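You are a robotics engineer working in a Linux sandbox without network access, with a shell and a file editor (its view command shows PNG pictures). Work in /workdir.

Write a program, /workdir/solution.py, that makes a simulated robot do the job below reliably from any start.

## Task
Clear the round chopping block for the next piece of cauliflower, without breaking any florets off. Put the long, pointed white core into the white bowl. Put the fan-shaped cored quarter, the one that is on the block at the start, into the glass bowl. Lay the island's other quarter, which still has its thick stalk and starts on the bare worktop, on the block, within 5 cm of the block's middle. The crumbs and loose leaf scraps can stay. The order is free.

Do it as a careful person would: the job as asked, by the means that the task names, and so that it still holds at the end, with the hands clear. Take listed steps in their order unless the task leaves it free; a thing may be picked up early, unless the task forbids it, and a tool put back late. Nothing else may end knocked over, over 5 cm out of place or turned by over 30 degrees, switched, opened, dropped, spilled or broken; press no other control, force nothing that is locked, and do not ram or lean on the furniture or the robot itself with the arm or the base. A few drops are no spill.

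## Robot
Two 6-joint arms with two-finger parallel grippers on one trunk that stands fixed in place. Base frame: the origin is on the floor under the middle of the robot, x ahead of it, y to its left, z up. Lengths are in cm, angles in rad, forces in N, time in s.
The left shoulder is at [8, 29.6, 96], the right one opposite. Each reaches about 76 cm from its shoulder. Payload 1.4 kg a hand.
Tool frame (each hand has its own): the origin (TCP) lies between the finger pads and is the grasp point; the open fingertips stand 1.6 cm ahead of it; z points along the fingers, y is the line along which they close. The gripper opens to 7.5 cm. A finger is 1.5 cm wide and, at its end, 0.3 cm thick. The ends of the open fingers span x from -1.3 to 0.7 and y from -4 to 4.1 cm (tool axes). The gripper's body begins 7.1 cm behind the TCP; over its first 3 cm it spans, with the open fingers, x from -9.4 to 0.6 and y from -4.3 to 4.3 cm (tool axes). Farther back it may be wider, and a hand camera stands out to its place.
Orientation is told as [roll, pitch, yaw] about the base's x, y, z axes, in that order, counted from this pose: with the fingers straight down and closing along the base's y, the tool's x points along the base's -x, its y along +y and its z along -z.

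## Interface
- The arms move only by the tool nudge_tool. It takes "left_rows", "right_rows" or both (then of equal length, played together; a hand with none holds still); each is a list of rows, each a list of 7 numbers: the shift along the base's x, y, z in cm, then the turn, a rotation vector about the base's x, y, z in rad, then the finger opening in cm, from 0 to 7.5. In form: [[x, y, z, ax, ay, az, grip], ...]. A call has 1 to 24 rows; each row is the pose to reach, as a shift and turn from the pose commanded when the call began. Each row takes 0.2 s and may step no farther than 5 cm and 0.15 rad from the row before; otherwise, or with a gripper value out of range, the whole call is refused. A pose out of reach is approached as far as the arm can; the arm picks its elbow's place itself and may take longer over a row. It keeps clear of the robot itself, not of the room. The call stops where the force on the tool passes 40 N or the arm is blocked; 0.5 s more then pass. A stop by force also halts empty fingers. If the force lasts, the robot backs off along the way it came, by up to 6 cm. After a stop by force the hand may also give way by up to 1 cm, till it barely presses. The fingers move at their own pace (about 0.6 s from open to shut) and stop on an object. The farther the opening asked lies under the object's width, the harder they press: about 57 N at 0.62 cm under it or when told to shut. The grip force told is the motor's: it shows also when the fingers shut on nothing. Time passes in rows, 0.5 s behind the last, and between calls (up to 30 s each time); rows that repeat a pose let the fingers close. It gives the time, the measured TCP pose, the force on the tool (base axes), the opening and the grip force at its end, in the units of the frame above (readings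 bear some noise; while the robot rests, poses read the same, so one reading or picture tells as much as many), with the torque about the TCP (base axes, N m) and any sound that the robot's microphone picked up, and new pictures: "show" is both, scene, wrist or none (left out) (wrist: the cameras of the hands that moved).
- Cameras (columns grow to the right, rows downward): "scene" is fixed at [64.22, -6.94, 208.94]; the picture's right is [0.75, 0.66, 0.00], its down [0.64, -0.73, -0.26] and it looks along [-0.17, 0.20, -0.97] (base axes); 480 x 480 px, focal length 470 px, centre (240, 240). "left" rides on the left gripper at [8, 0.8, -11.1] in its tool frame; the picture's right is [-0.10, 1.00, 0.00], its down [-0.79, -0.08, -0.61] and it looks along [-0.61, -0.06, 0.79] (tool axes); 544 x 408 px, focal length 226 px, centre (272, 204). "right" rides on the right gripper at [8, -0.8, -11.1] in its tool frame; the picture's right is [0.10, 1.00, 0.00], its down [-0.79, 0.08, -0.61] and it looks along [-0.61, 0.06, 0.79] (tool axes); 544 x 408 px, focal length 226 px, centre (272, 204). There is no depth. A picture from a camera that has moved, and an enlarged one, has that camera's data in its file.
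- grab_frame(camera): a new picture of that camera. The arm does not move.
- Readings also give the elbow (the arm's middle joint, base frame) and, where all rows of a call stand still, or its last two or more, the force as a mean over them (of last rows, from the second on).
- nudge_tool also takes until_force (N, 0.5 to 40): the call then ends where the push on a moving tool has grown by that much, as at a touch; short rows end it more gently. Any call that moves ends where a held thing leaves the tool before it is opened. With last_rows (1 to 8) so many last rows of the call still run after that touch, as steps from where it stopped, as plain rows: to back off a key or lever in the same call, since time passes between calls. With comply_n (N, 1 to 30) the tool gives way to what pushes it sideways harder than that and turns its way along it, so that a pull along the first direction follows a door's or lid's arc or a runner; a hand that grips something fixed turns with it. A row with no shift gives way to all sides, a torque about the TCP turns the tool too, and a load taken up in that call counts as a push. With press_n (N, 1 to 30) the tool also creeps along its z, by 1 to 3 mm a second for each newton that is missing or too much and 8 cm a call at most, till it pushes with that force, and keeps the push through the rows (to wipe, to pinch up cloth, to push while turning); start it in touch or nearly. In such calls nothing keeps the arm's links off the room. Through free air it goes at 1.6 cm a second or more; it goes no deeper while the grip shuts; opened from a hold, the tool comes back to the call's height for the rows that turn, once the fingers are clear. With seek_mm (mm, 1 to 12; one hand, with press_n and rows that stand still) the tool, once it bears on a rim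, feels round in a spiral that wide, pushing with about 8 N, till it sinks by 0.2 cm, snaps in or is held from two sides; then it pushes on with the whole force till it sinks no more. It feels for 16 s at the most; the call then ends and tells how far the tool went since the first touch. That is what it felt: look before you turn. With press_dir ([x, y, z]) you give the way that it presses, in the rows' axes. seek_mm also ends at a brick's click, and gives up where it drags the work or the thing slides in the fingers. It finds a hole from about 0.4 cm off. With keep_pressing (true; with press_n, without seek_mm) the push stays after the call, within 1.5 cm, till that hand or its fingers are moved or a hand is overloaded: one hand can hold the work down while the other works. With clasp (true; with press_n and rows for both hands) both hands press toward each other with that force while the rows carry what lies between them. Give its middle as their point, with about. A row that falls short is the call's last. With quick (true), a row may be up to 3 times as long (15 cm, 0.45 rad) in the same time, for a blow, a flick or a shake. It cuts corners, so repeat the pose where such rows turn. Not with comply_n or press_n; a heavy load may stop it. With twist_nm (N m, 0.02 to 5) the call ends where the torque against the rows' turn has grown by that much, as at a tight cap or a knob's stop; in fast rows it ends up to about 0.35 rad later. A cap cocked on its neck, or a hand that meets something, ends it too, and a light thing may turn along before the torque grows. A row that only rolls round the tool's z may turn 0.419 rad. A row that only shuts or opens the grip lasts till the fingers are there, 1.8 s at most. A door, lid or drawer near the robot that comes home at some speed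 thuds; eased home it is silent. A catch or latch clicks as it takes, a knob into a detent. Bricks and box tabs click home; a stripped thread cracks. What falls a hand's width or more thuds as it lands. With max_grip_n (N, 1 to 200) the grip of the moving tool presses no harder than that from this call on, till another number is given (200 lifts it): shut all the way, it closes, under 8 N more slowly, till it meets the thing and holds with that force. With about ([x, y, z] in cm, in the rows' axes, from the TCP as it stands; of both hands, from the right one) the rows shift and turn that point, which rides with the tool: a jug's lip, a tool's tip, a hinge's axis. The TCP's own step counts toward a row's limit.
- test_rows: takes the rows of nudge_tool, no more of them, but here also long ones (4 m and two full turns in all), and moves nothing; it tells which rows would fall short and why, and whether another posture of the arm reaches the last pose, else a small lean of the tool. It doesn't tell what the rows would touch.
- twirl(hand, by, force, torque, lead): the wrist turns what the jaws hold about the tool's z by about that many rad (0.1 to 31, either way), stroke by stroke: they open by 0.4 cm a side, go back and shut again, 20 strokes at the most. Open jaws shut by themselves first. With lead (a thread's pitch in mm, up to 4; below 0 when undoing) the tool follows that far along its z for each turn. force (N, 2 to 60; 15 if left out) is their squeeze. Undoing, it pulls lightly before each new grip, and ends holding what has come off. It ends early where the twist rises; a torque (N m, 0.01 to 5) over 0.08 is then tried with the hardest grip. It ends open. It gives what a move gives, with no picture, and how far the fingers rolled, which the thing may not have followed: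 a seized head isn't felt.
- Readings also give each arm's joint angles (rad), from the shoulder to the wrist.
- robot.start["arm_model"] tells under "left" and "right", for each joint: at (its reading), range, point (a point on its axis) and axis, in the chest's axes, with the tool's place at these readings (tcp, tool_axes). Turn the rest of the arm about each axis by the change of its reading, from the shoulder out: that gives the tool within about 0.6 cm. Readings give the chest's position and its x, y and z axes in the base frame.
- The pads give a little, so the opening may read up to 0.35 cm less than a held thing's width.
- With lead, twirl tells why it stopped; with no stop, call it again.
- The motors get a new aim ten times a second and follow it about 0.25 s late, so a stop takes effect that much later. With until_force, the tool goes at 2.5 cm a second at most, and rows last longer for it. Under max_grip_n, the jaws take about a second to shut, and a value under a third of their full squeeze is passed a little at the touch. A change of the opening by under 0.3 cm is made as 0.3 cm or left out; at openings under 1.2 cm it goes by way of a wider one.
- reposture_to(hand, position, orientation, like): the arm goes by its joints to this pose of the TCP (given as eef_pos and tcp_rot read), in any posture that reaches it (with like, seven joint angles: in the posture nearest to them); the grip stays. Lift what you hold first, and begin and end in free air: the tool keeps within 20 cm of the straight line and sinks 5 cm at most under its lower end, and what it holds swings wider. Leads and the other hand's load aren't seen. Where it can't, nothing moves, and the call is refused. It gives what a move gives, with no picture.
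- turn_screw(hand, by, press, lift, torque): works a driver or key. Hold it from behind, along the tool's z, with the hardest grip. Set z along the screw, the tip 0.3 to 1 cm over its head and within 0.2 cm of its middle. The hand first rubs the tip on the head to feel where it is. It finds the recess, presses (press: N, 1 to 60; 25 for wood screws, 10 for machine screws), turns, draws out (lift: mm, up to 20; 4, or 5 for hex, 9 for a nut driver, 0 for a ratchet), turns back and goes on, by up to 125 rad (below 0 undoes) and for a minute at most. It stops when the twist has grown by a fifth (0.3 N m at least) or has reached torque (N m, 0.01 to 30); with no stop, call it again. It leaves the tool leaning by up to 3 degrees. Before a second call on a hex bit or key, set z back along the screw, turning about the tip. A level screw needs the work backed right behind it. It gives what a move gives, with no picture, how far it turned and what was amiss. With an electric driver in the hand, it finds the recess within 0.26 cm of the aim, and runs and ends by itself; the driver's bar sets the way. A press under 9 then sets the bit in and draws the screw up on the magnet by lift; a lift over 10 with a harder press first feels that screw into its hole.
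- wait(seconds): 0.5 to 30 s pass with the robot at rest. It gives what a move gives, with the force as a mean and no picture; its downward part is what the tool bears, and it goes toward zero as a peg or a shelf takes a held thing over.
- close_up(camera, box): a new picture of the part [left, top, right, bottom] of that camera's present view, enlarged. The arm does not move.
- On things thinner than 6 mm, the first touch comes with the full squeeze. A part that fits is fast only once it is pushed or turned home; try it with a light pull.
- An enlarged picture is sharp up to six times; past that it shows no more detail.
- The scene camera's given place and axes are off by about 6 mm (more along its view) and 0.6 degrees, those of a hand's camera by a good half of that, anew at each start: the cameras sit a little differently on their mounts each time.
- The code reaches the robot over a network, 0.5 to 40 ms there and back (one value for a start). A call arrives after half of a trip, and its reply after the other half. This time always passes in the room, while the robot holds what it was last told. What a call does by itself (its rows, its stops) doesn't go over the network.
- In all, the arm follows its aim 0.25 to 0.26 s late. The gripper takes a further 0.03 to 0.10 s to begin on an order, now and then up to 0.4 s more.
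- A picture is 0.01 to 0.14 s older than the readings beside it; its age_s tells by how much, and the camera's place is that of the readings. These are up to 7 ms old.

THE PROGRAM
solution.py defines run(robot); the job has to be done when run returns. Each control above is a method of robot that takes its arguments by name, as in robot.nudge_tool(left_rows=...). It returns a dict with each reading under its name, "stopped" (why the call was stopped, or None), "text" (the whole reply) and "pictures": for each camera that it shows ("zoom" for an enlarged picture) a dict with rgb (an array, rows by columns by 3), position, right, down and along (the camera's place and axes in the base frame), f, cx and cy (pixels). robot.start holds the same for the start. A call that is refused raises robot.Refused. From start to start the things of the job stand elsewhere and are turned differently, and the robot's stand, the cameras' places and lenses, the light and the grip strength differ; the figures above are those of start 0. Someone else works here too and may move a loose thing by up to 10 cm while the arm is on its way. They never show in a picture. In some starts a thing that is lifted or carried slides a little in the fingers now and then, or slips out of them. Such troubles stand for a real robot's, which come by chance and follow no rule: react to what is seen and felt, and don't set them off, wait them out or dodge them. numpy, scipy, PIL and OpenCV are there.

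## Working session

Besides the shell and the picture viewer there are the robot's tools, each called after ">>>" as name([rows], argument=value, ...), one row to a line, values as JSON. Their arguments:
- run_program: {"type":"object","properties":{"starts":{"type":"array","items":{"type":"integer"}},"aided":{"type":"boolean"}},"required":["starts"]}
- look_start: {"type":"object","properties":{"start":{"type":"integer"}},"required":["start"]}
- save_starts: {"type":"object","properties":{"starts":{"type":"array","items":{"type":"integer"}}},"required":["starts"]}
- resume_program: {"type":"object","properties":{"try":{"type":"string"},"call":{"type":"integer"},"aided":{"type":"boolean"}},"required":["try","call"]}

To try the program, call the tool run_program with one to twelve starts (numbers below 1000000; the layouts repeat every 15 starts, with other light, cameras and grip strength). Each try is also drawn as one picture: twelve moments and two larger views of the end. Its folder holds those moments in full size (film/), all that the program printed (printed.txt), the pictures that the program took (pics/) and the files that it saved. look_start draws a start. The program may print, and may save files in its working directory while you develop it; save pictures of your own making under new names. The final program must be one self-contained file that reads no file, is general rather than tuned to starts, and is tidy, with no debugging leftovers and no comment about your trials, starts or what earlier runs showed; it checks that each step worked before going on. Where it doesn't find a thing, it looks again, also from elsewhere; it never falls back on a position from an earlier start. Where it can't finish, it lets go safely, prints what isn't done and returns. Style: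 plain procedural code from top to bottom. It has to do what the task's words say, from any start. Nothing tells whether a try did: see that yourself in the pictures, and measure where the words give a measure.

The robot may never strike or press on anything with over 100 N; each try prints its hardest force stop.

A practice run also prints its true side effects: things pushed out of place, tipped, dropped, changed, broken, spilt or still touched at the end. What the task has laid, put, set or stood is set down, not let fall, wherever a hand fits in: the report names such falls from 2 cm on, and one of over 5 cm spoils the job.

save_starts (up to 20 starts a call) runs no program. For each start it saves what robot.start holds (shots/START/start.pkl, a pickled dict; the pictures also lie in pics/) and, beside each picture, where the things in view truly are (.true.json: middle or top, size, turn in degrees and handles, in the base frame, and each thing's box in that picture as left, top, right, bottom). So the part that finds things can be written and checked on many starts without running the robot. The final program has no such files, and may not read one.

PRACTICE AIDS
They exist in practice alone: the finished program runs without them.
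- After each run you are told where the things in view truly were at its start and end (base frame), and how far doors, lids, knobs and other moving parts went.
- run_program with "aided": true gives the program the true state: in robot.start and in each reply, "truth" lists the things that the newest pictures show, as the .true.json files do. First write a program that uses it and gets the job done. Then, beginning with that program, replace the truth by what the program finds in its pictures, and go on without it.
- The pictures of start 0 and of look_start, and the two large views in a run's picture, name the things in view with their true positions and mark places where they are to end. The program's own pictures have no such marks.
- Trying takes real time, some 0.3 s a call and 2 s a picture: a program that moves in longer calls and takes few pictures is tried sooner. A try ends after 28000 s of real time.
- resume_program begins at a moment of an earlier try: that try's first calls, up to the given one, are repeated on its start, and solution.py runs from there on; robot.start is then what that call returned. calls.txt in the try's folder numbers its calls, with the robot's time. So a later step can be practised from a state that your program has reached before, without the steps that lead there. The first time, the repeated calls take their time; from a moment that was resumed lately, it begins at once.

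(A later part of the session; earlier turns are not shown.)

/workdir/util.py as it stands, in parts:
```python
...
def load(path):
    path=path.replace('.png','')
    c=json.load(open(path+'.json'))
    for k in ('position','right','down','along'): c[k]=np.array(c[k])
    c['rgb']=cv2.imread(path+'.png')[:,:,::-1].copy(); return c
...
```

```bash
cd /workdir; cat kin.py mot.py exp.py util.py mont.py
```

```text
import numpy as np
from scipy.spatial.transform import Rotation as Rot
R0 = np.diag([-1., 1., -1.])
def rpy2R(rpy): return Rot.from_euler('xyz', rpy).as_matrix() @ R0
def R2rpy(R): return Rot.from_matrix(R @ R0.T).as_euler('xyz')
def rv(v): return Rot.from_rotvec(v).as_matrix()
def rlog(R): return Rot.from_matrix(R).as_rotvec()
IDX=[0,1,3,4,5,6]
def axrot(a, t):
    K=np.array([[0,-a[2],a[1]],[a[2],0,-a[0]],[-a[1],a[0],0]])
    return np.eye(3)+np.sin(t)*K+(1-np.cos(t))*K@K
def make_arm(start, hand):
    m=start['arm_model'][hand]; c=np.array(start['chest position'])
    ax=np.array(m['axis'])[IDX]; ax/=np.linalg.norm(ax,axis=1)[:,None]
    return dict(at=np.array(m['at'])[IDX], rng=np.array(m['range'])[IDX], pt=np.array(m['point'])[IDX]+c, ax=ax, tcp=np.array(m['tcp'])+c, R=Rot.from_matrix(np.array(m['tool_axes']).T).as_matrix())
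def fk(a,q):
    R=np.eye(3); t=np.zeros(3); P=[];A=[]
    for i in range(6):
        P.append(R@a['pt'][i]+t); A.append(R@a['ax'][i])
        Q=axrot(a['ax'][i], q[i]-a['at'][i])
        t=R@(a['pt'][i]-Q@a['pt'][i])+t; R=R@Q
    return R@a['tcp']+t, R@a['R'], np.array(P), np.array(A)
def ik(a,p,R,q0=None,it=60):
    q=(a['at'] if q0 is None else np.array(q0)).copy()
    for _ in range(it):
        pp,RR,P,A=fk(a,q)
        e=np.r_[p-pp, 20*rlog(R@RR.T)]
        if np.abs(e).max()<0.01: break
        J=np.vstack([np.cross(A,pp-P).T,20*A.T])
        dq=np.linalg.solve(J.T@J+0.5*np.eye(6),J.T@e)
        dq*=min(1,0.4/np.abs(dq).max())
        q=np.clip(q+dq,a['rng'][:,0],a['rng'][:,1])
    return q, np.linalg.norm(e)
def pose(r, h): return np.array(r[h+'_eef_pos']), rpy2R(r[h+'_tcp_rot'])
def joints(r, h): return np.array(r[h+'_joint angles'])[IDX]
class S: pass
def init(robot):
    S.robot=robot; S.r=robot.start; S.arm={h:make_arm(robot.start,h) for h in ('left','right')} if 'arm_model' in robot.start else {h:canon_arm(h) for h in ('left','right')}
    S.grip={h:(7.5 if robot.start[h+'_grip_force']<3 else 0) for h in ('left','right')}
def canon_arm(h):
    y=30 if h=='left' else -30; s=1 if h=='left' else -1
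    return dict(at=np.array([0,0,np.pi/2,0,np.pi/2,0]), rng=np.array([[-2.58309, 3.01942], [-1.53589, 2.05949], [0.03491, 3.05433], [-1.53589, 1.53589], [0.03491, 3.10669], [-2.05949, 2.05949]]),
      pt=np.array([[6,y,91.91],[8,y,96],[8,y,122.4],[32.5,y,128.4],[39.9,y,132.35],[43.43,y,128.4]]), ax=np.array([[0,0,-s],[0,1,0],[0,1,0],[0,1,0],[0,0,s],[-s,0,0.]]), tcp=np.array([56.54,y,124.0]), R=np.array([[0,0,1],[0,1,0],[-1,0,0.]]))
def brief(h):
    r=S.r
    return f"{h} t={r['time']} p={r[h+'_eef_pos']} rot={r[h+'_tcp_rot']} F={r[h+'_contact_force']} w={r[h+'_width']} gf={r[h+'_grip_force']} stop={r['stopped']}"
def send(h, rows, **kw):
    r=S.robot.nudge_tool(**{h+'_rows':[[float(x) for x in row] for row in rows]}, **kw)
    S.r=r
    return r
def line(h, p, R=None, step=3.0, turn=0.12, grip=None, **kw):
    if grip is not None: S.grip[h]=grip
    for _ in range(10):
        p0,Ra=pose(S.r,h)
        d=np.array(p)-p0; w=np.zeros(3) if R is None else rlog(R@Ra.T)
        n=max(1,int(np.ceil(max(np.linalg.norm(d)/step,np.linalg.norm(w)/turn))))
        rows=[np.r_[d*k/n,w*k/n,S.grip[h]] for k in range(1,min(n,24)+1)]
        r=send(h,rows,**(kw if n<=24 else {k:v for k,v in kw.items() if k!='show'}))
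        if n<=24 or r['stopped']: return r
def jmove(h,p,R,**kw):
    a=S.arm[h]; q0=joints(S.r,h); q1,e=ik(a,np.array(p,float),R,q0,200)
    if e>0.2: print('unreachable',h,p,e)
    n=4
    while True:
        path=[fk(a,q0+(q1-q0)*k/n)[:2] for k in range(n+1)]
        if max(max(np.linalg.norm(b[0]-c[0])/4,np.linalg.norm(rlog(b[1]@c[1].T))/0.14) for b,c in zip(path,path[1:]))<=1: break
        n+=1
    for i in range(0,n,24):
        p0,Ra=path[i]
        r=send(h,[np.r_[pp-p0,rlog(RR@Ra.T),S.grip[h]] for pp,RR in path[i+1:i+25]],**(kw if i+24>=n else {}))
        if r['stopped']: break
    return r
def tool(yaw,pitch,roll=0):
    return rv([0,0,np.radians(yaw)])@rv([0,-np.radians(pitch),0])@R0@rv([0,0,np.radians(roll)])
def proj(cam,p):
    d=np.array(p)-cam['position']
    return np.stack([cam['cx']+cam['f']*(d@cam['right'])/(d@cam['along']), cam['cy']+cam['f']*(d@cam['down'])/(d@cam['along'])],-1)
def zoom(camname,cam,p,rad):
    u,v=proj(cam,p); k=cam['f']*rad/((np.array(p)-cam['position'])@cam['along'])
    H,W=cam['rgb'].shape[:2]
    box=[int(max(0,u-k)),int(max(0,v-k)),int(min(W,u+k)),int(min(H,v+k))]
    try: return S.robot.close_up(camera=camname,box=box)
    except S.robot.Refused as e: print('refused',e)
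def settle(h,p,R,n=3,tol=0.12):
    for _ in range(n):
        p0,Ra=pose(S.r,h)
        if np.linalg.norm(p0-p)<tol and np.linalg.norm(rlog(R@Ra.T))<0.015: break
        line(h,p,R)
def frame(y,z):
    z=np.array(z,float);y=np.array(y,float);y/=np.linalg.norm(y);z-=y*(z@y);z/=np.linalg.norm(z)
    return np.array([np.cross(y,z),y,z]).T
def shift(h,d,n=None,**kw):
    d=np.array(d,float); n=n or max(1,int(np.ceil(np.linalg.norm(d)/1.0)))
    return send(h,[np.r_[d*k/n,0,0,0,S.grip[h]] for k in range(1,n+1)],**kw)
def grip(h,w,n=1,**kw):
    S.grip[h]=w
    return send(h,[[0,0,0,0,0,0,w]]*n,**kw)
def tr(name):
    r=S.r if 'truth' in S.r else S.robot.grab_frame(camera='scene')
    for o in r['truth']:
        if o['name']==name: return o['centre'],o['yaw'],o['tilt']
def trial(h,N,g,R,forces,back=6):
    pre=g-back*R[:,2]
    jmove(h,pre+[-2,0,6],R); line(h,pre,R); settle(h,pre,R)
    line(h,g-2*R[:,2],R,step=0.6); settle(h,g-2*R[:,2],R,n=2); print('near',brief(h),tr(N))
    line(h,g,R,step=0.4,show='both'); print('at',g,brief(h),tr(N))
    grip(h,0,3,max_grip_n=forces[0]); print('shut',brief(h),tr(N))
    shift(h,[0,0,3.],n=6,show='both'); print('lift',brief(h),tr(N))
    for f in forces[1:]:
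        grip(h,0,8,max_grip_n=f,show='wrist'); print('f',f,brief(h),tr(N),S.r['text'].split('chest axes')[1][60:])
    shift(h,[0,0,-2.5],n=6); print('down',brief(h),tr(N))
    grip(h,7.5); shift(h,-back*R[:,2],n=12,show='scene'); print(tr(N)); shift(h,[-2,0,8],n=4)
def run(robot):
    init(robot); h='left'
    line(h,(26,46,112),tool(0,45))
    jmove(h,(33,22,114),tool(0,45))
    trial(h,'cauliflower quarter',np.array([40.1,16.9,96.6]),frame([.34,.6,.73],[.82,.2,-.54]),[15,25,40,200])
    jmove(h,(38,24,116),tool(0,50))
    trial(h,'cored cauliflower quarter',np.array([52.8,25.2,104.2]),frame([.35,.2,.91],[.81,.42,-.41]),[15,25,40,200])
import json,cv2,numpy as np
exec(open('/workdir/kin.py').read()); exec(open('/workdir/mot.py').read())
def load(path):
    path=path.replace('.png','')
    c=json.load(open(path+'.json'))
    for k in ('position','right','down','along'): c[k]=np.array(c[k])
    c['rgb']=cv2.imread(path+'.png')[:,:,::-1].copy(); return c
def rectify(cam,o,a,b,ar,br,res):
    A,B=np.meshgrid(np.arange(ar[0],ar[1],res),np.arange(br[0],br[1],res))
    P=np.array(o)+A[...,None]*np.array(a)+B[...,None]*np.array(b)
    uv=proj(cam,P).astype(np.float32)-0.5
    return cv2.remap(cam['rgb'],uv[...,0],uv[...,1],cv2.INTER_LINEAR)
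def grid(im,ar,br,res,st=2):
    im=im.copy()
    for x in range(int(np.ceil(ar[0])),int(ar[1])):
        if x%st==0:
            u=int((x-ar[0])/res); cv2.line(im,(u,0),(u,im.shape[0]),(0,255,255) if x==0 else (0,160,0),1); cv2.putText(im,str(x),(u+2,12),0,0.4,(0,0,255),1)
    for x in range(int(np.ceil(br[0])),int(br[1])):
        if x%st==0:
            u=int((x-br[0])/res); cv2.line(im,(0,u),(im.shape[1],u),(0,255,255) if x==0 else (0,160,0),1); cv2.putText(im,str(x),(2,u-2),0,0.4,(0,0,255),1)
    return im
def save(p,im): cv2.imwrite(p,im[:,:,::-1] if im.ndim==3 else im)
import sys,cv2,glob,numpy as np,os
# usage: mont.py out cols cell rot180 files...
out,cols,cell,rot=sys.argv[1],int(sys.argv[2]),int(sys.argv[3]),int(sys.argv[4]); fs=sys.argv[5:]
ims=[]
for f in fs:
    im=cv2.imread(f)
    if rot and 'scene' not in f: im=im[::-1,::-1].copy()
    s=cell/max(im.shape[:2]); im=cv2.resize(im,None,fx=s,fy=s,interpolation=cv2.INTER_AREA if s<1 else cv2.INTER_CUBIC)
    cv2.putText(im,os.path.basename(f)[:-4],(5,16),0,0.5,(0,255,0),1); ims.append(im)
H=max(i.shape[0] for i in ims);W=max(i.shape[1] for i in ims)
rows=-(-len(ims)//cols); M=np.zeros((rows*H,cols*W,3),np.uint8)
for k,i in enumerate(ims): M[k//cols*H:k//cols*H+i.shape[0],k%cols*W:k%cols*W+i.shape[1]]=i
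cv2.imwrite(out,M)
```

View /workdir/start0/pics/000_scene.png

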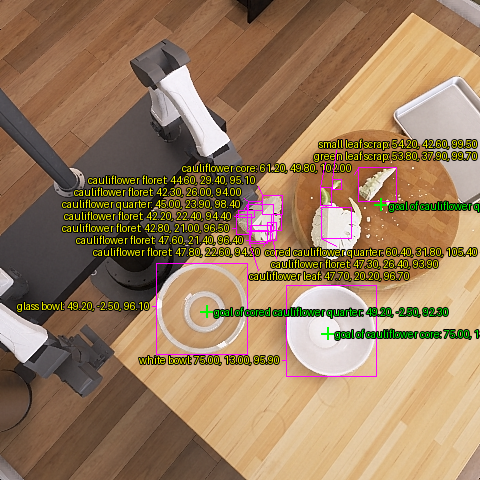

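```bash
cd /workdir; cat mvs.py shape.py planes.py gsearch.py views.py; ls runs/010_start13 runs/010_start13/pics; cat shots/1/pics/*scene*.true.json | head -c 2500
```

```text
from util import *
import pickle
from scipy import ndimage as ni
cams,_=pickle.load(open('tmp/cams2.pkl','rb')); shp=pickle.load(open('tmp/shape.pkl','rb')); pl=pickle.load(open('tmp/planes.pkl','rb'))
out={}
for n in 'QCK':
    ax,occ=shp[n]['ax'],shp[n]['occ'].copy(); G=np.stack(np.meshgrid(*ax,indexing='ij'),-1)
    for k,(c,nn) in pl.items():
        if k[0]==n: occ&=((G-c)@nn<0.05)|((G[...,1]<14.9)&(n=='Q')&(G[...,0]>40.4))
    cs=[c for c in cams if c['obj']==n]; S_=G[occ&~ni.binary_erosion(occ,iterations=2)]
    for c in cs:
        c['g']=cv2.GaussianBlur(np.log(cv2.cvtColor(c['rgb'],cv2.COLOR_RGB2GRAY).astype(np.float32)+20),(0,0),1.0)
        H,W=c['g'].shape; uv=np.floor(proj(c,S_)).astype(int); d=(S_-c['position'])@c['along']; ok=(uv[:,0]>=0)&(uv[:,0]<W)&(uv[:,1]>=0)&(uv[:,1]<H)
        D=np.full((H,W),999,np.float32); np.minimum.at(D,(uv[ok,1],uv[ok,0]),d[ok]); D=cv2.erode(D,np.ones((5,5))); m=D<900
        c['m']=m; c['D']=np.where(m,cv2.GaussianBlur(D*m,(0,0),8)/(cv2.GaussianBlur(m.astype(np.float32),(0,0),8)+1e-6),999)
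    pts=[]
    box=lambda a:cv2.GaussianBlur(a,(0,0),3.0)
    for c in cs:
        H,W=c['g'].shape; u,v=np.meshgrid(np.arange(0,W,2)+.5,np.arange(0,H,2)+.5); m=c['m'][::2,::2]
        ray=((u-c['cx'])/c['f'])[...,None]*c['right']+((v-c['cy'])/c['f'])[...,None]*c['down']+c['along']
        D=c['D'][::2,::2]; D=D[tuple(ni.distance_transform_edt(~m,return_indices=True)[1])]
        P0=c['position']+ray*D[...,None]; nr=np.cross(np.gradient(P0,axis=0),np.gradient(P0,axis=1)); nr/=np.linalg.norm(nr,axis=-1,keepdims=True)
        A=c['g'][::2,::2].copy(); mA=box(A); vA=box(A*A)-mA*mA
        o=shp[n]['com']; dr=lambda c:(c['position']-o)/np.linalg.norm(c['position']-o)
        nb=sorted([b for b in cs if 0.45<dr(b)@dr(c)<0.985],key=lambda b:-dr(b)@dr(c))[:7]
        if len(nb)<2: continue
        ds=np.arange(-0.4,2.4,0.08); sc=np.zeros((len(ds),)+m.shape,np.float32)
        vis=[]
        for b in nb:
            w=b['position']-P0; vis.append((w*nr).sum(-1)/np.linalg.norm(w,axis=-1)>0.15)
        for i,dd in enumerate(ds):
            Pp=P0+ray*dd; L=[]
            for b,vi in zip(nb,vis):
                uv=(proj(b,Pp)-.5).astype(np.float32); B=cv2.remap(b['g'],uv[...,0],uv[...,1],1); mB=box(B)
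                L.append(np.where(vi,(box(A*B)-mA*mB)/np.sqrt(np.maximum(vA,0)*np.maximum(box(B*B)-mB*mB,0)+1e-9),0))
            sc[i]=np.sort(L,axis=0)[-2:].mean(0)
        k=sc.argmax(0); good=(sc.max(0)>0.8)&ni.binary_erosion(m,iterations=4)&(k>0)&(k<len(ds)-1)
        Pp=(P0+ray*ds[k][...,None])[good]; pts.append(np.c_[Pp,np.full(len(Pp),c['id'])])
    pts=np.vstack(pts); out[n]=dict(pts=pts,occ=occ,ax=ax); print(n,len(pts))
pickle.dump(out,open('tmp/mvs.pkl','wb'))
from util import *
import pickle
from scipy import ndimage as ni
from scipy.spatial import ConvexHull
vox=pickle.load(open('tmp/vox.pkl','rb'))
rows=[]; out={}
for n,(ax,occ) in vox.items():
    ax=[ax[0]-0.3,ax[1]+0.05,ax[2]]
    G=np.stack(np.meshgrid(*ax,indexing='ij'),-1)
    sm=ni.gaussian_filter(occ.astype(float),2.0,mode='constant'); g=-np.stack(np.gradient(sm),-1); g/=np.linalg.norm(g,axis=-1,keepdims=True)+1e-9
    surf=occ&~ni.binary_erosion(occ); P=G[surf];Nn=g[surf]; out[n]=dict(P=P,N=Nn,com=G[occ].mean(0),ax=ax,occ=occ)
    print(n,'com',G[occ].mean(0).round(2))
    p,nn=P,Nn; rng=np.random.default_rng(0)
    for _ in range(4):
        best=None
        for t in range(500):
            i=rng.integers(len(p)); m=(np.abs((p-p[i])@nn[i])<.15)&(nn@nn[i]>.95)
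            if best is None or m.sum()>best.sum(): best=m
        q=p[best];c=q.mean(0);v=np.linalg.svd(q-c,full_matrices=False)[2][2]; v*=np.sign(v@nn[best].mean(0))
        print('  ',best.sum(),c.round(2),v.round(3)); k=np.abs((p-c)@v)>.35; p=p[k];nn=nn[k]
    top=np.where(occ,G[...,2],0).max(2); bot=np.where(occ,G[...,2],999).min(2)
    ims=[]
    for Z in (top,bot):
        m=occ.any(2); Zf=Z[tuple(ni.distance_transform_edt(~m,return_indices=True)[1])]; Zs=ni.zoom(ni.gaussian_filter(Zf,1),5,order=1); m=ni.zoom(m,5,order=0)
        im=cv2.applyColorMap(np.uint8(np.clip((Zs-ax[2][0])/10,0,1)*255),cv2.COLORMAP_TURBO)[:,:,::-1].copy()
        f=np.floor(Zs); im[(np.diff(f,axis=0,prepend=0)!=0)|(np.diff(f,axis=1,prepend=0)!=0)]=0; im[~m]=255
        im=grid(im,(ax[1][0],ax[1][-1]),(ax[0][0],ax[0][-1]),0.03); ims.append(cv2.copyMakeBorder(im,0,540-im.shape[0],0,610-im.shape[1],0))
    rows.append(np.vstack(ims))
save('tmp/a.png',np.hstack(rows)); pickle.dump(out,open('tmp/shape.pkl','wb'))
from util import *
import pickle
from scipy.optimize import minimize
cams,P=pickle.load(open('tmp/cams.pkl','rb'))
sh=np.array([-0.3,0.05,0])
for c in cams:
    c['position']=c['position']+sh
pickle.dump((cams,P+sh),open('tmp/cams2.pkl','wb'))
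F={'Q1':('Q',[37.28,20.32,96.5],[-0.74,0.26,0.62],[(39,16.5),(39,25),(36,21),(35.6,17)]),
   'Q2':('Q',[42,20,96.8],[0.7,0.35,0.62],[(40.8,17),(40.2,25),(43.5,21),(44.3,16.5)]),
   'C1':('C',[53.3,24,103.75],[-0.711,-0.536,0.455],[(56.5,20.8),(51.2,27.2),(51.8,25.5),(54,22.3)]),
   'C2':('C',[59.64,25.97,104.2],[0.709,0.125,0.694],[(59.3,21),(57.5,30.5),(61,29),(61.4,24)]),
   'C3':('C',[55.34,26.72,106.4],[0.18,0.09,0.98],[(58,20.5),(51.5,28.8),(56,29.8)])}
from scipy import ndimage as ni
res={}
for k,(n,c0,n0,poly) in F.items():
    c0=np.array(c0);n0=np.array(n0)/np.linalg.norm(n0)
    cs=[c for c in cams if c['obj']==n and (c['position']-c0)@n0/np.linalg.norm(c['position']-c0)>0.4]
    gs=[]
    for c in cs:
        g=cv2.cvtColor(c['rgb'],cv2.COLOR_RGB2GRAY).astype(np.float32); gs.append(cv2.GaussianBlur(g,(0,0),1.5)-cv2.GaussianBlur(g,(0,0),8))
    X,Y=np.meshgrid(np.arange(30,65,.05),np.arange(10,35,.05)); m=np.zeros(X.shape,np.uint8); cv2.fillPoly(m,[np.int32((np.array(poly)-[30,10])/.05)],1)
    pts=np.c_[X[m>0],Y[m>0]]; pts=np.c_[pts,c0[2]-((pts-c0[:2])@n0[:2])/n0[2]]
    e1=np.cross(n0,[0,0,1]);e1/=np.linalg.norm(e1);e2=np.cross(n0,e1); c0=pts.mean(0)
    def cost(x):
        p=pts+(x[0]+(pts-c0)@e1*x[1]+(pts-c0)@e2*x[2])[:,None]*n0
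        A=np.array([ni.map_coordinates(g,(proj(c,p)-.5).T[::-1],order=1) for c,g in zip(cs,gs)]); A-=A.mean(1,keepdims=True);A/=np.linalg.norm(A,axis=1,keepdims=True)+1e-9
        return -(A.mean(0)**2).sum()
    r=min((minimize(cost,[d,0,0],method='Nelder-Mead',options=dict(initial_simplex=np.array([[d,0,0],[d+.15,0,0],[d,.05,0],[d,0,.05]]),xatol=1e-3)) for d in (-.4,0,.3)),key=lambda r:r.fun)
    nn=n0-r.x[1]*e1-r.x[2]*e2; nn/=np.linalg.norm(nn); res[k]=(c0+r.x[0]*n0,nn)
    print(k,len(cs),round(r.fun,2),res[k][0].round(2),nn.round(3))
for a,b in (('Q1','Q2'),('C1','C2'),('C1','C3'),('C2','C3')): print(a,b,180-np.degrees(np.arccos(res[a][1]@res[b][1])))
pickle.dump(res,open('tmp/planes.pkl','wb'))
exec(open('views.py').read().split('rng=np.random')[0])
from scipy import ndimage as ni
import sys
M=pickle.load(open('tmp/mvs.pkl','rb'))
def model(n):
    ax,occ=M[n]['ax'],M[n]['occ']; G=np.stack(np.meshgrid(*ax,indexing='ij'),-1); com=G[occ].mean(0)
    sm=ni.gaussian_filter(occ.astype(float),2.5,mode='constant'); g=-np.stack(np.gradient(sm),-1); g/=np.linalg.norm(g,axis=-1,keepdims=True)+1e-9
    surf=occ&~ni.binary_erosion(occ); return G[surf][::2],g[surf][::2],com
def evalg(mod,p,R):
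    P,N,com=mod; L=(P-p)@R
    if ((L[:,2]<-5.8)&(L[:,0]<0.9)&(L[:,0]>-9.8)).any(): return None
    m=(L[:,2]<1.6)&(L[:,0]<0.7)&(L[:,0]>-0.4-(1.6-L[:,2])*1.03)
    if m.sum()<20: return None
    l=L[m];n=N[m]@R; hi=l[:,1].max(); lo=l[:,1].min()
    A=l[:,1]>hi-.12;B=l[:,1]<lo+.12; a,na,b,nb=l[A][:60],n[A][:60],l[B][:60],n[B][:60]
    D=a[:,None]-b[None]; W=np.linalg.norm(D,axis=-1); D/=W[...,None]+1e-9
    c=np.minimum((D*na[:,None]).sum(-1),-(D*nb[None]).sum(-1)); i,j=np.unravel_index(c.argmax(),c.shape)
    u=R@D[i,j]; mid=p+R@(a[i]+b[j])/2
    return dict(ang=np.degrees(np.arccos(np.clip(c[i,j],-1,1))),lo=lo,hi=hi,skew=np.degrees(np.arccos(np.clip(D[i,j,1],-1,1))),a=p+R@a[i],b=p+R@b[j],tq=abs(np.cross(com-mid,[0,0,1])@u),lever=np.linalg.norm(np.cross(com-mid,u)),W=W[i,j])
def floor_clear(n,p,R,h='left'):
    W=p+gpts(h)@R.T
    def cyl(c,r,top): return np.maximum(np.hypot(W[:,0]-c[0],W[:,1]-c[1])-r,W[:,2]-top)
    return min(np.maximum(W[:,2]-91.4,31.5-W[:,0]).min(),cyl((60,40),18.3,99.2).min(),cyl((70,8),10.5,100.5).min())
def robust(mod,n,p,R,E):
    e=evalg(mod,p,R)
    if e is None: return 99,None
    p=p+R[:,1]*(e['hi']+e['lo'])/2
    fc=floor_clear(n,p,R)
    out=[]
    for d in E:
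        e=evalg(mod,p+R@d[:3],R@rv(d[3:]))
        if e is None: return 99,None
        out.append(max(e['ang'],e['skew']*.9)+15*max(0,e['hi']-3.6,-e['lo']-3.6)+1.5*e['tq'])
    return np.mean(out)*.5+np.max(out)*.5+20*max(0,0.4-fc),p
if __name__=='__main__':
    n=sys.argv[1]; mod=model(n); rng=np.random.default_rng(0); P,N,com=mod
    E=np.zeros((7,6)); E[1:,:3]=np.vstack([np.eye(3),-np.eye(3)])*.25; E[1:,3:]=np.vstack([np.eye(3),-np.eye(3)])[[1,2,0,5,3,4]]*.04
    a=canon_arm('left'); C=[]
    while len(C)<60000:
        R=tool(rng.uniform(-80,80),rng.uniform(5,88),rng.uniform(-120,120)); p=P[rng.integers(len(P))]+R@[rng.uniform(-1,1),rng.uniform(-3,3),rng.uniform(-1,2)]
        e=evalg(mod,p,R)
        if e and e['hi']-e['lo']<7.2 and e['W']>2.5:
            p=p+R[:,1]*(e['hi']+e['lo'])/2
            C.append((max(e['ang'],e['skew']*.9)+1.5*e['tq']+20*max(0,.4-floor_clear(n,p,R)),p,R))
    C.sort(key=lambda x:x[0]); res=[]
    for s,p,R in C[:600]:
        if any(np.linalg.norm(p-r[1])<1.5 and np.linalg.norm(rlog(R@r[2].T))<.5 for r in res): continue
        if ik(a,p,R,np.array([0,.3,1.5,.8,1.57,0]),100)[1]>1: continue
        s,p=robust(mod,n,p,R,E)
        if p is None: continue
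        for it in range(250):
            k=1-it/300; R2=rv(rng.normal(size=3)*.1*k)@R; s2,p2=robust(mod,n,p+rng.normal(size=3)*.3*k,R2,E)
            if s2<s: s,p,R=s2,p2,R2
        res.append((s,p,R))
        if len(res)>=45: break
    res.sort(key=lambda x:x[0]); pickle.dump(res,open(f'tmp/g{n}.pkl','wb'))
    for i,(s,p,R) in enumerate(res[:22]):
        e=evalg(mod,p,R); q,er=ik(a,p,R,np.array([0,.3,1.5,.8,1.57,0]),100)
        print(i,'%.0f'%s,p.round(1),'z',R[:,2].round(2),'y',R[:,1].round(2),e['a'].round(1),e['b'].round(1),'ang %.0f w %.1f tq %.1f ik %.1f'%(e['ang'],e['hi']-e['lo'],e['tq'],er))
from util import *
import pickle
def gpts(h,w=7.5):
    P=[]
    for s in (-1,1):
        for x,z,t in [(0.7,1.6,.3),(-.4,1.6,.3),(-3,-1,1),(0.7,-2,1.2),(-6,-3.8,2),(-9.4,-5.2,2.6),(0.7,-5.2,2.6),(-4.5,-5.2,2.6)]:
            P+= [(x,s*w/2,z),(x,s*(w/2+t),z)]
        for x in (-9.6,-4.5,.6): P+=[(x,s*4.4,-8.4),(x,0,-7)]
    for z in (-11,-14,-18,-22):
        for a in range(6): P.append((-4.45+3.3*np.cos(a),3.3*np.sin(a),z))
    y=.8 if h=='left' else -.8
    P+=[(2,y,-12),(5,y,-12),(9.9,y,-12),(8.4,y,-10.5),(8.4,y,-13.5)]
    return np.array(P)
def clear(P):
    def cyl(c,r,top): return np.maximum(np.hypot(P[:,0]-c[0],P[:,1]-c[1])-r,P[:,2]-top)
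    d=[np.maximum(P[:,2]-91.4,30-P[:,0]),cyl((60,40),19,99.5),cyl((70,8),10.5,100.5),cyl((42.7,-9.6),10.5,101),cyl((40,20),7,101.5),cyl((56,26),7.5,107),cyl((56,45),6,105),np.maximum(P[:,0]-14,P[:,2]-100)]
    return np.min(d)
CAM={'left':(np.array([8,.8,-11.1]),np.array([-.61,-.06,.79])),'right':(np.array([8,-.8,-11.1]),np.array([-.61,.06,.79]))}
rng=np.random.default_rng(0)
out={}
for h in ('left','right'):
    a=canon_arm(h); G=gpts(h); L=[]
    lo=np.array([-1.2,-.5,.1,-1.4,.2,-2]);hi=np.array([1.2,1.5,2.6,1.45,2.9,2])
    for i in range(150000):
        q=rng.uniform(lo,hi); p,R,P,A=fk(a,q)
        c=p+R@CAM[h][0]
        if c[2]>130 or c[2]<96 or p[2]<96: continue
        good=[]
        for n,o in (('Q',[40,19.5,96.5]),('C',[55.8,26,103.5]),('K',[56.2,44.8,102])):
            d=R.T@(np.array(o)-c); D=np.linalg.norm(d)
            al=CAM[h][1]; dn=np.array([-.79,0,-.61])
            if 14<D<30 and d@al>0 and abs(d[1])/(d@al)<.55 and -.5<d@dn/(d@al)<-.3: good.append((n,(c-o)/D,D))
        if not good: continue
        W=np.vstack([p+G@R.T,P[3:]-[0,0,4],(P[2]+P[3])/2-[0,0,4]])
        if clear(W)<3.5: continue
        L.append((q,good))
    out[h]=L; print(h,len(L))
pickle.dump(out,open('tmp/views.pkl','wb'))
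for n in 'QCK':
    s=set()
    for h in out:
        for q,g in out[h]:
            for m,d,D in g:
                if m==n: s.add((int(np.degrees(np.arcsin(d[2]))//20*20),int(np.degrees(np.arctan2(d[1],d[0]))%360//30*30)))
    print(n,sorted(s))
runs/010_start13:
calls.txt
film
film.png
pics
printed.txt
solution.py

runs/010_start13/pics:
000_left.json
000_left.png
000_right.json
000_right.png
000_scene.json
000_scene.png
008_left.json
008_left.png
008_scene.json
008_scene.png
011_left.json
011_left.png
011_scene.json
011_scene.png
012_left.json
012_left.png
013_left.json
013_left.png
014_left.json
014_left.png
018_scene.json
018_scene.png
031_left.json
031_left.png
031_scene.json
031_scene.png
034_left.json
034_left.png
034_scene.json
034_scene.png
035_left.json
035_left.png
036_left.json
036_left.png
037_left.json
037_left.png
041_scene.json
041_scene.png
{"time_s": 0.0, "things": [{"name": "cauliflower core", "centre": [56.2, 44.8, 102.0], "size": [11.5, 4.0, 5.6], "yaw": 90.0, "tilt": 0, "foot_top_z": [99.2, 104.8], "box": [198, 123, 223, 163]}, {"name": "white bowl", "centre": [70.0, 8.0, 95.9], "size": [20.6, 20.1, 9.1], "yaw": 90.0, "tilt": 0, "foot_top_z": [91.4, 100.5], "box": [290, 194, 379, 276]}, {"name": "cored cauliflower quarter", "centre": [55.4, 26.8, 105.4], "size": [7.3, 6.9, 3.3], "yaw": 90.0, "tilt": 0, "foot_top_z": [103.7, 107.0], "box": [223, 173, 255, 201]}, {"name": "glass bowl", "centre": [45.6, -4.5, 96.1], "size": [21.0, 20.5, 9.4], "yaw": 76.0, "tilt": 0, "foot_top_z": [91.4, 100.8], "box": [224, 285, 323, 384]}, {"name": "cauliflower quarter", "centre": [40.0, 18.9, 98.4], "size": [8.7, 5.3, 5.8], "yaw": -90.0, "tilt": 0, "foot_top_z": [95.5, 101.3], "box": [186, 245, 213, 274]}, {"name": "chopping block", "top": [60.0, 40.0, 99.2], "size":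 [28.0, 28.0], "yaw": 90.0}, {"name": "small leaf scrap", "centre": [49.2, 37.6, 99.5], "size": [3.3, 1.9, 0.6], "yaw": 90.0, "tilt": 0, "foot_top_z": [99.2, 99.8], "box": [190, 172, 199, 182]}, {"name": "cauliflower floret", "centre": [39.6, 24.4, 95.1], "size": [6.2, 6.0, 5.1], "yaw": -90.0, "tilt": 0, "foot_top_z": [92.6, 97.7], "box": [177, 235, 199, 256]}, {"name": "green leaf scrap", "centre": [48.8, 32.9, 99.7], "size": [3.5, 4.3, 0.9], "yaw": 90.0, "tilt": 0, "foot_top_z": [99.2, 100.1], "box": [192, 187, 212, 196]}, {"name": "cauliflower floret", "centre": [37.3, 21.0, 94.0], "size": [4.5, 5.1, 5.1], "yaw": -90.0, "tilt": 0, "foot_top_z": [91.4, 96.5], "box": [178, 256, 188, 275]}, {"name": "cauliflower floret", "centre": [42.3, 21.4, 93.9], "size": [4.7, 5.0, 5.0], "yaw": -90.0, "tilt": 0, "foot_top_z": [91.4, 96.4], "box": [198, 243, 215, 254]}, {"name": "cauliflower floret", "centre": [37.2, 17.4, 94.4], "size": [4.2, 5.8, 5.6], "yaw": -90.0, "tilt": 0, "foot_top_z": [91.6, 97.3], "box": [180, 265, 191, 284]}, {"name": "cauliflower floret", "centre": [52.5, 28.6, 104.6], "size": [4.2, 5.1, 4.9], "yaw": 90.0, "tilt": 0, "foot_top_z": [102.1, 107.0], "box": [215, 176, 228, 203]}, {"name": "cauliflower floret", "centre": [37.8, 16.0, 96.5], "size": [3.8, 4.9, 5.2], "yaw": -90.0, "tilt": 0, "foot_top_z": [93.9, 99.1], "box": [188, 269, 209, 286]}, {"name": "cauliflower floret", "centre": [42.8, 17.6, 94.2], "size": [4.5, 5.9, 5.7], "yaw": -90.0, "tilt": 0, "foot_top_z": [91.4, 97.1], "box": [206, 253, 223, 274]}, {"name": "cauliflower 
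```

```bash
cd /workdir; python mont.py tmp/a.png 3 544 0 runs/010_start13/pics/008_left.png runs/010_start13/pics/011_left.png runs/010_start13/pics/031_left.png runs/010_start13/pics/034_left.png runs/005_start13/pics/001_zoom.png runs/005_start13/pics/002_zoom.png
python - <<'E'
import json,glob
S={}
for s in (1,2,3,4,7,8,9,10,12,13,16,17,18,19):
    for f in glob.glob(f'shots/{s}/pics/*.true.json'):
        for t in json.load(open(f))['things']:
            if 'centre' in t and 'bowl' not in t['name']: S[(t['name'],tuple(t['centre']))]=(t['size'],t['yaw'])
for k in sorted(S): print(k,S[k])
E
cat carve.py
```

```text
('cauliflower core', (56.2, 44.8, 102.0)) ([11.5, 4.0, 5.6], 90.0)
('cauliflower floret', (37.2, 17.4, 94.4)) ([4.2, 5.8, 5.6], -90.0)
('cauliflower floret', (37.3, 21.0, 94.0)) ([4.5, 5.1, 5.1], -90.0)
('cauliflower floret', (37.8, 16.0, 96.5)) ([3.8, 4.9, 5.2], -90.0)
('cauliflower floret', (39.6, 24.4, 95.1)) ([6.2, 6.0, 5.1], -90.0)
('cauliflower floret', (42.3, 21.4, 93.9)) ([4.7, 5.0, 5.0], -90.0)
('cauliflower floret', (42.8, 17.6, 94.2)) ([4.5, 5.9, 5.7], -90.0)
('cauliflower floret', (52.5, 28.6, 104.6)) ([4.2, 5.1, 4.9], 90.0)
('cauliflower floret', (53.5, 27.0, 102.0)) ([5.7, 6.1, 5.6], 90.0)
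('cauliflower quarter', (40.0, 18.9, 98.4)) ([8.7, 5.3, 5.8], -90.0)
('cored cauliflower quarter', (55.4, 26.8, 105.4)) ([7.3, 6.9, 3.3], 90.0)
('green leaf scrap', (48.8, 32.9, 99.7)) ([3.5, 4.3, 0.9], 90.0)
('small leaf scrap', (49.2, 37.6, 99.5)) ([3.3, 1.9, 0.6], 90.0)
from util import *
import pickle
from scipy import ndimage as ni
cams,P=pickle.load(open('tmp/cams.pkl','rb'))
BOX={'Q':((33,11,91.4),(47,29,103)),'C':((48,17,99.2),(64,34.5,108.5)),'K':((52,38,99.2),(61,52,106))}
res=0.15; out={}
for n,(lo,hi) in BOX.items():
    ax=[np.arange(lo[i]+res/2,hi[i],res) for i in range(3)]
    G=np.stack(np.meshgrid(*ax,indexing='ij'),-1); F=G.reshape(-1,3)
    cs=[c for c in cams if c['obj']==n]
    UV=[np.floor(proj(c,F)).astype(np.int16) for c in cs]
    def vote(masks):
        bad=np.zeros(len(F),np.int8)
        for c,uv,m in zip(cs,UV,masks):
            H,W=m.shape; ok=(uv[:,0]>=0)&(uv[:,0]<W)&(uv[:,1]>=0)&(uv[:,1]<H)
            bad[ok]+=~m[uv[ok,1],uv[ok,0]]
        return bad
    def sil(occ,uv,shape):
        m=np.zeros(shape,np.uint8); u=uv[occ]; u=u[(u[:,0]>=0)&(u[:,0]<shape[1])&(u[:,1]>=0)&(u[:,1]<shape[0])]; m[u[:,1],u[:,0]]=1
        return cv2.morphologyEx(cv2.dilate(m,np.ones((3,3))),cv2.MORPH_CLOSE,np.ones((7,7)))
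    masks=[]
    for c in cs:
        im=cv2.GaussianBlur(c['rgb'],(0,0),1).astype(float); r,g,b=im.transpose(2,0,1)+1
        bg=(b/r<0.5)&(g/r<0.72) if c['kind']!='scene' else (g/r<0.84)&(b/r<0.62)
        m=ni.binary_fill_holes(~bg); masks.append(m)
    occ=vote(masks)<=2
    for it in range(3):
        lab,k=ni.label(ni.binary_opening(occ.reshape(G.shape[:3]),iterations=1)); occ=(lab==np.argmax(np.bincount(lab.ravel())[1:])+1).ravel()
        masks=[]
        for c,uv in zip(cs,UV):
            s=sil(occ,uv,c['rgb'].shape[:2]); d=cv2.distanceTransform(s,cv2.DIST_L2,3)-cv2.distanceTransform(1-s,cv2.DIST_L2,3)
            gc=np.where(d>(40,25,18)[it]*(0.5 if n=='K' else 1),1,np.where(d>0,3,np.where(d>-14,2,0))).astype(np.uint8)
            cv2.grabCut(c['rgb'].copy(),gc,None,np.zeros((1,65)),np.zeros((1,65)),2,cv2.GC_INIT_WITH_MASK)
            m=ni.binary_fill_holes(gc%2==1); masks.append(m)
        occ=vote(masks)<=1
    lab,k=ni.label(occ.reshape(G.shape[:3])); occ=(lab==np.argmax(np.bincount(lab.ravel())[1:])+1).ravel()
    print(n,F[occ].min(0).round(1),F[occ].max(0).round(1),F[occ].mean(0).round(2),occ.sum()*res**3)
    out[n]=(ax,occ.reshape(G.shape[:3]))
    ims=[]
    for c,uv,m in zip(cs,UV,masks):
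        im=c['rgb'].copy(); s=sil(occ,uv,m.shape)
        cv2.drawContours(im,cv2.findContours(m.astype(np.uint8),0,1)[0],-1,(0,0,255),2); cv2.drawContours(im,cv2.findContours(s,0,1)[0],-1,(255,0,0),2)
        ims.append(cv2.resize(im,(240,200),interpolation=cv2.INTER_AREA))
    while len(ims)%7: ims.append(ims[0]*0)
    save(f'tmp/carve{n}.png',np.vstack([np.hstack(ims[i:i+7]) for i in range(0,len(ims),7)]))
pickle.dump(out,open('tmp/vox.pkl','wb'))
```

View /workdir/tmp/a.png

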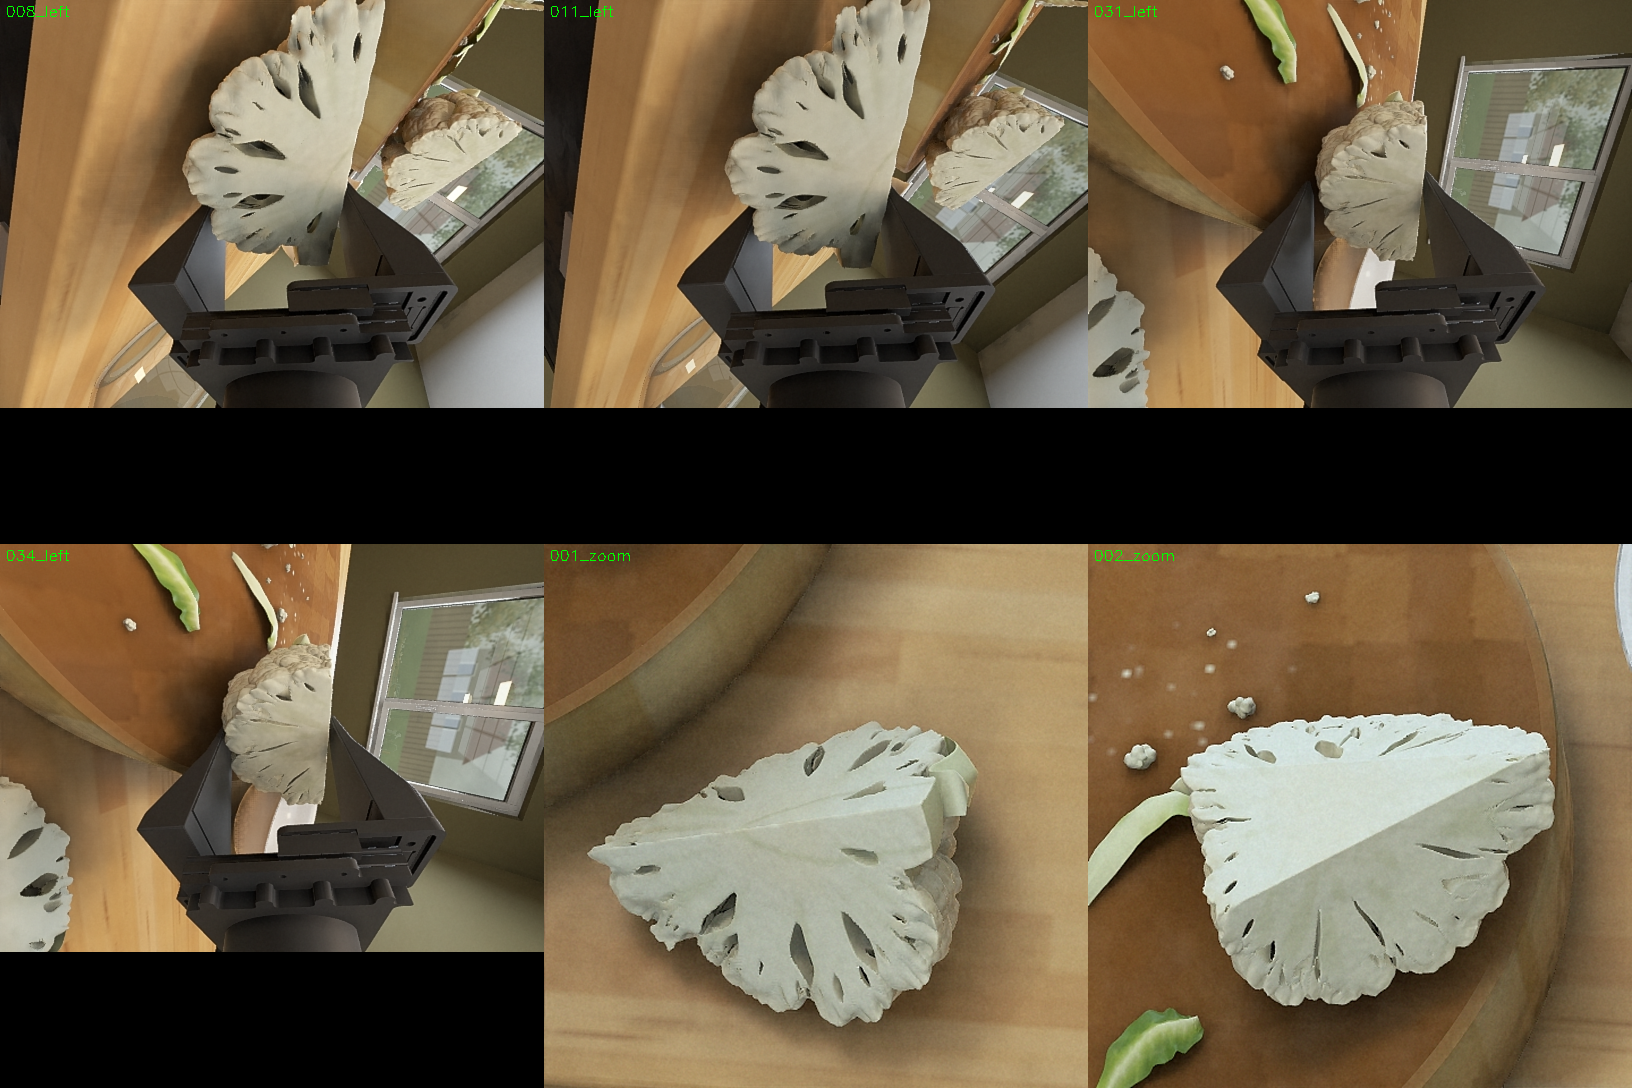

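```bash
cd /workdir
cat > mesh.py <<'E'
import numpy as np,pickle,sys
from scipy import ndimage as ni
from scipy.spatial import ConvexHull
def fib(n):
    k=np.arange(n)+.5; z=1-2*k/n; a=k*np.pi*(3-5**.5); return np.c_[np.sqrt(1-z*z)*np.cos(a),np.sqrt(1-z*z)*np.sin(a),z]
def tris(V,sc):
    D=V/sc; D=D/np.linalg.norm(D,axis=1)[:,None]; T=ConvexHull(D).simplices
    f=np.linalg.det(D[T])<0; T[f]=T[f][:,::-1]; return T
def locate(V,T,P):
    Mi=np.linalg.inv(V[T].transpose(0,2,1)); B=np.einsum('tij,pj->pti',Mi.astype(np.float32),P.astype(np.float32)); t=B.min(2).argmax(1); return t,B[np.arange(len(P)),t]
def decimate(P,sc,N):
    D=P/sc; D/=np.linalg.norm(D,axis=1)[:,None]
    V=np.round(P[(fib(30)@D.T).argmax(1)],1)
    def err(V):
        T=tris(V,sc); t,B=locate(V,T,P); n=np.cross(V[T[:,1]]-V[T[:,0]],V[T[:,2]]-V[T[:,0]]); n/=np.linalg.norm(n,axis=1)[:,None]
        return T,t,B,((P-V[T[t,0]])*n[t]).sum(1),n
    while len(V)<N:
        T,t,B,e,n=err(V); e=np.where(e>0,e,-.7*e); new=[]
        e[np.linalg.norm(P[:,None]-V[None],axis=2).min(1)<.35]=0
        for _ in range(min(N-len(V),3)):
            i=e.argmax(); new.append(P[i]); e[np.linalg.norm(P-P[i],axis=1)<3]=0
        V=np.round(np.vstack([V,new]),1)
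    for _ in range(2):
        T,t,B,e,n=err(V); A=np.zeros((len(P),len(V))); U=V/np.linalg.norm(V,axis=1)[:,None]
        for k in range(3): A[np.arange(len(P)),T[t,k]]=B[:,k]*(U[T[t,k]]*n[t]).sum(1)
        V=V+U*np.linalg.solve(A.T@A+1.0*np.eye(len(V)),A.T@e)[:,None]
    V=np.round(V,1); T,t,B,e,n=err(V); print(len(V),'rms',e.std().round(3),'max',e.max().round(2),e.min().round(2)); return V,T
def surface(ax,occ,com,sc,n=5000):
    f=ni.gaussian_filter(occ.astype(float),.6,mode='constant'); D=fib(n)*sc; D/=np.linalg.norm(D,axis=1)[:,None]; r=np.arange(0,11,.03); res=ax[0][1]-ax[0][0]
    I=((com+D[:,None]*r[None,:,None])-[a[0] for a in ax])/res; v=ni.map_coordinates(f,I.transpose(2,0,1),order=1)>.5
    return D*r[len(r)-1-v[:,::-1].argmax(1)][:,None]
if __name__=='__main__':
    M=pickle.load(open('tmp/mvs.pkl','rb')); out={}
    for n,N in (('Q',220),('C',200),('K',110)):
        ax,occ=M[n]['ax'],M[n]['occ']; G=np.stack(np.meshgrid(*ax,indexing='ij'),-1); com=G[occ].mean(0).round(1); sc=np.array([1,3,1.]) if n=='K' else np.ones(3)
        V,T=decimate(surface(ax,occ,com,sc),sc,N); out[n]=dict(V=V,T=T,com=com,sc=sc); print(n,com,V.min(0)+com,V.max(0)+com,occ.sum()*.15**3)
    pickle.dump(out,open('tmp/mesh.pkl','wb'))
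E
time python mesh.py
cat > showmesh.py <<'E'
import pickle,cv2,numpy as np,sys
M=pickle.load(open(sys.argv[1] if len(sys.argv)>1 else 'tmp/mesh.pkl','rb')); rows=[]
for n in 'QCK':
    V,T=M[n]['V'],M[n]['T']; row=[]
    for az,el in ((180,89),(180,10),(270,10),(0,10),(90,10),(180,-89)):
        a,e=np.radians([az,el]); d=np.array([np.cos(a)*np.cos(e),np.sin(a)*np.cos(e),np.sin(e)]); r=np.cross([0,0,1],d); r/=np.linalg.norm(r); u=np.cross(d,r)
        im=np.full((260,260,3),40,np.uint8); uv=np.c_[V@r,-V@u]*15+130; N=np.cross(V[T[:,1]]-V[T[:,0]],V[T[:,2]]-V[T[:,0]]); N/=np.linalg.norm(N,axis=1)[:,None]
        for t in np.argsort((V[T]@d).mean(1)):
            if N[t]@d>0: g=int(np.clip(90+150*(N[t]@(d*.7+u*.6+r*.3)),0,255)); cv2.fillConvexPoly(im,np.int32(uv[T[t]]*16),(g,g,g),shift=4)
        cv2.putText(im,f'{n} {az} {el}',(4,14),0,.45,(0,255,0)); row.append(im)
    rows.append(np.hstack(row))
cv2.imwrite('tmp/a.png',np.vstack(rows))
E
python showmesh.py
```

```text
220 rms 0.041 max 0.19 -0.2
Q [40.1 19.1 94.8] [34.4 13.8 91.4] [ 45.7  27.2 101.3] 457.2652499999999
200 rms 0.048 max 0.23 -0.21
C [ 56.5  26.  102.9] [50.  18.8 99.3] [ 62.3  32.1 107. ] 512.976375
110 rms 0.074 max 0.64 -0.35
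K [ 56.5  43.1 100.7] [54.2 39.  99.2] [ 58.3  50.5 104.7] 75.42112499999999
real	0m12.813s
user	0m13.200s
sys	0m0.300s
```

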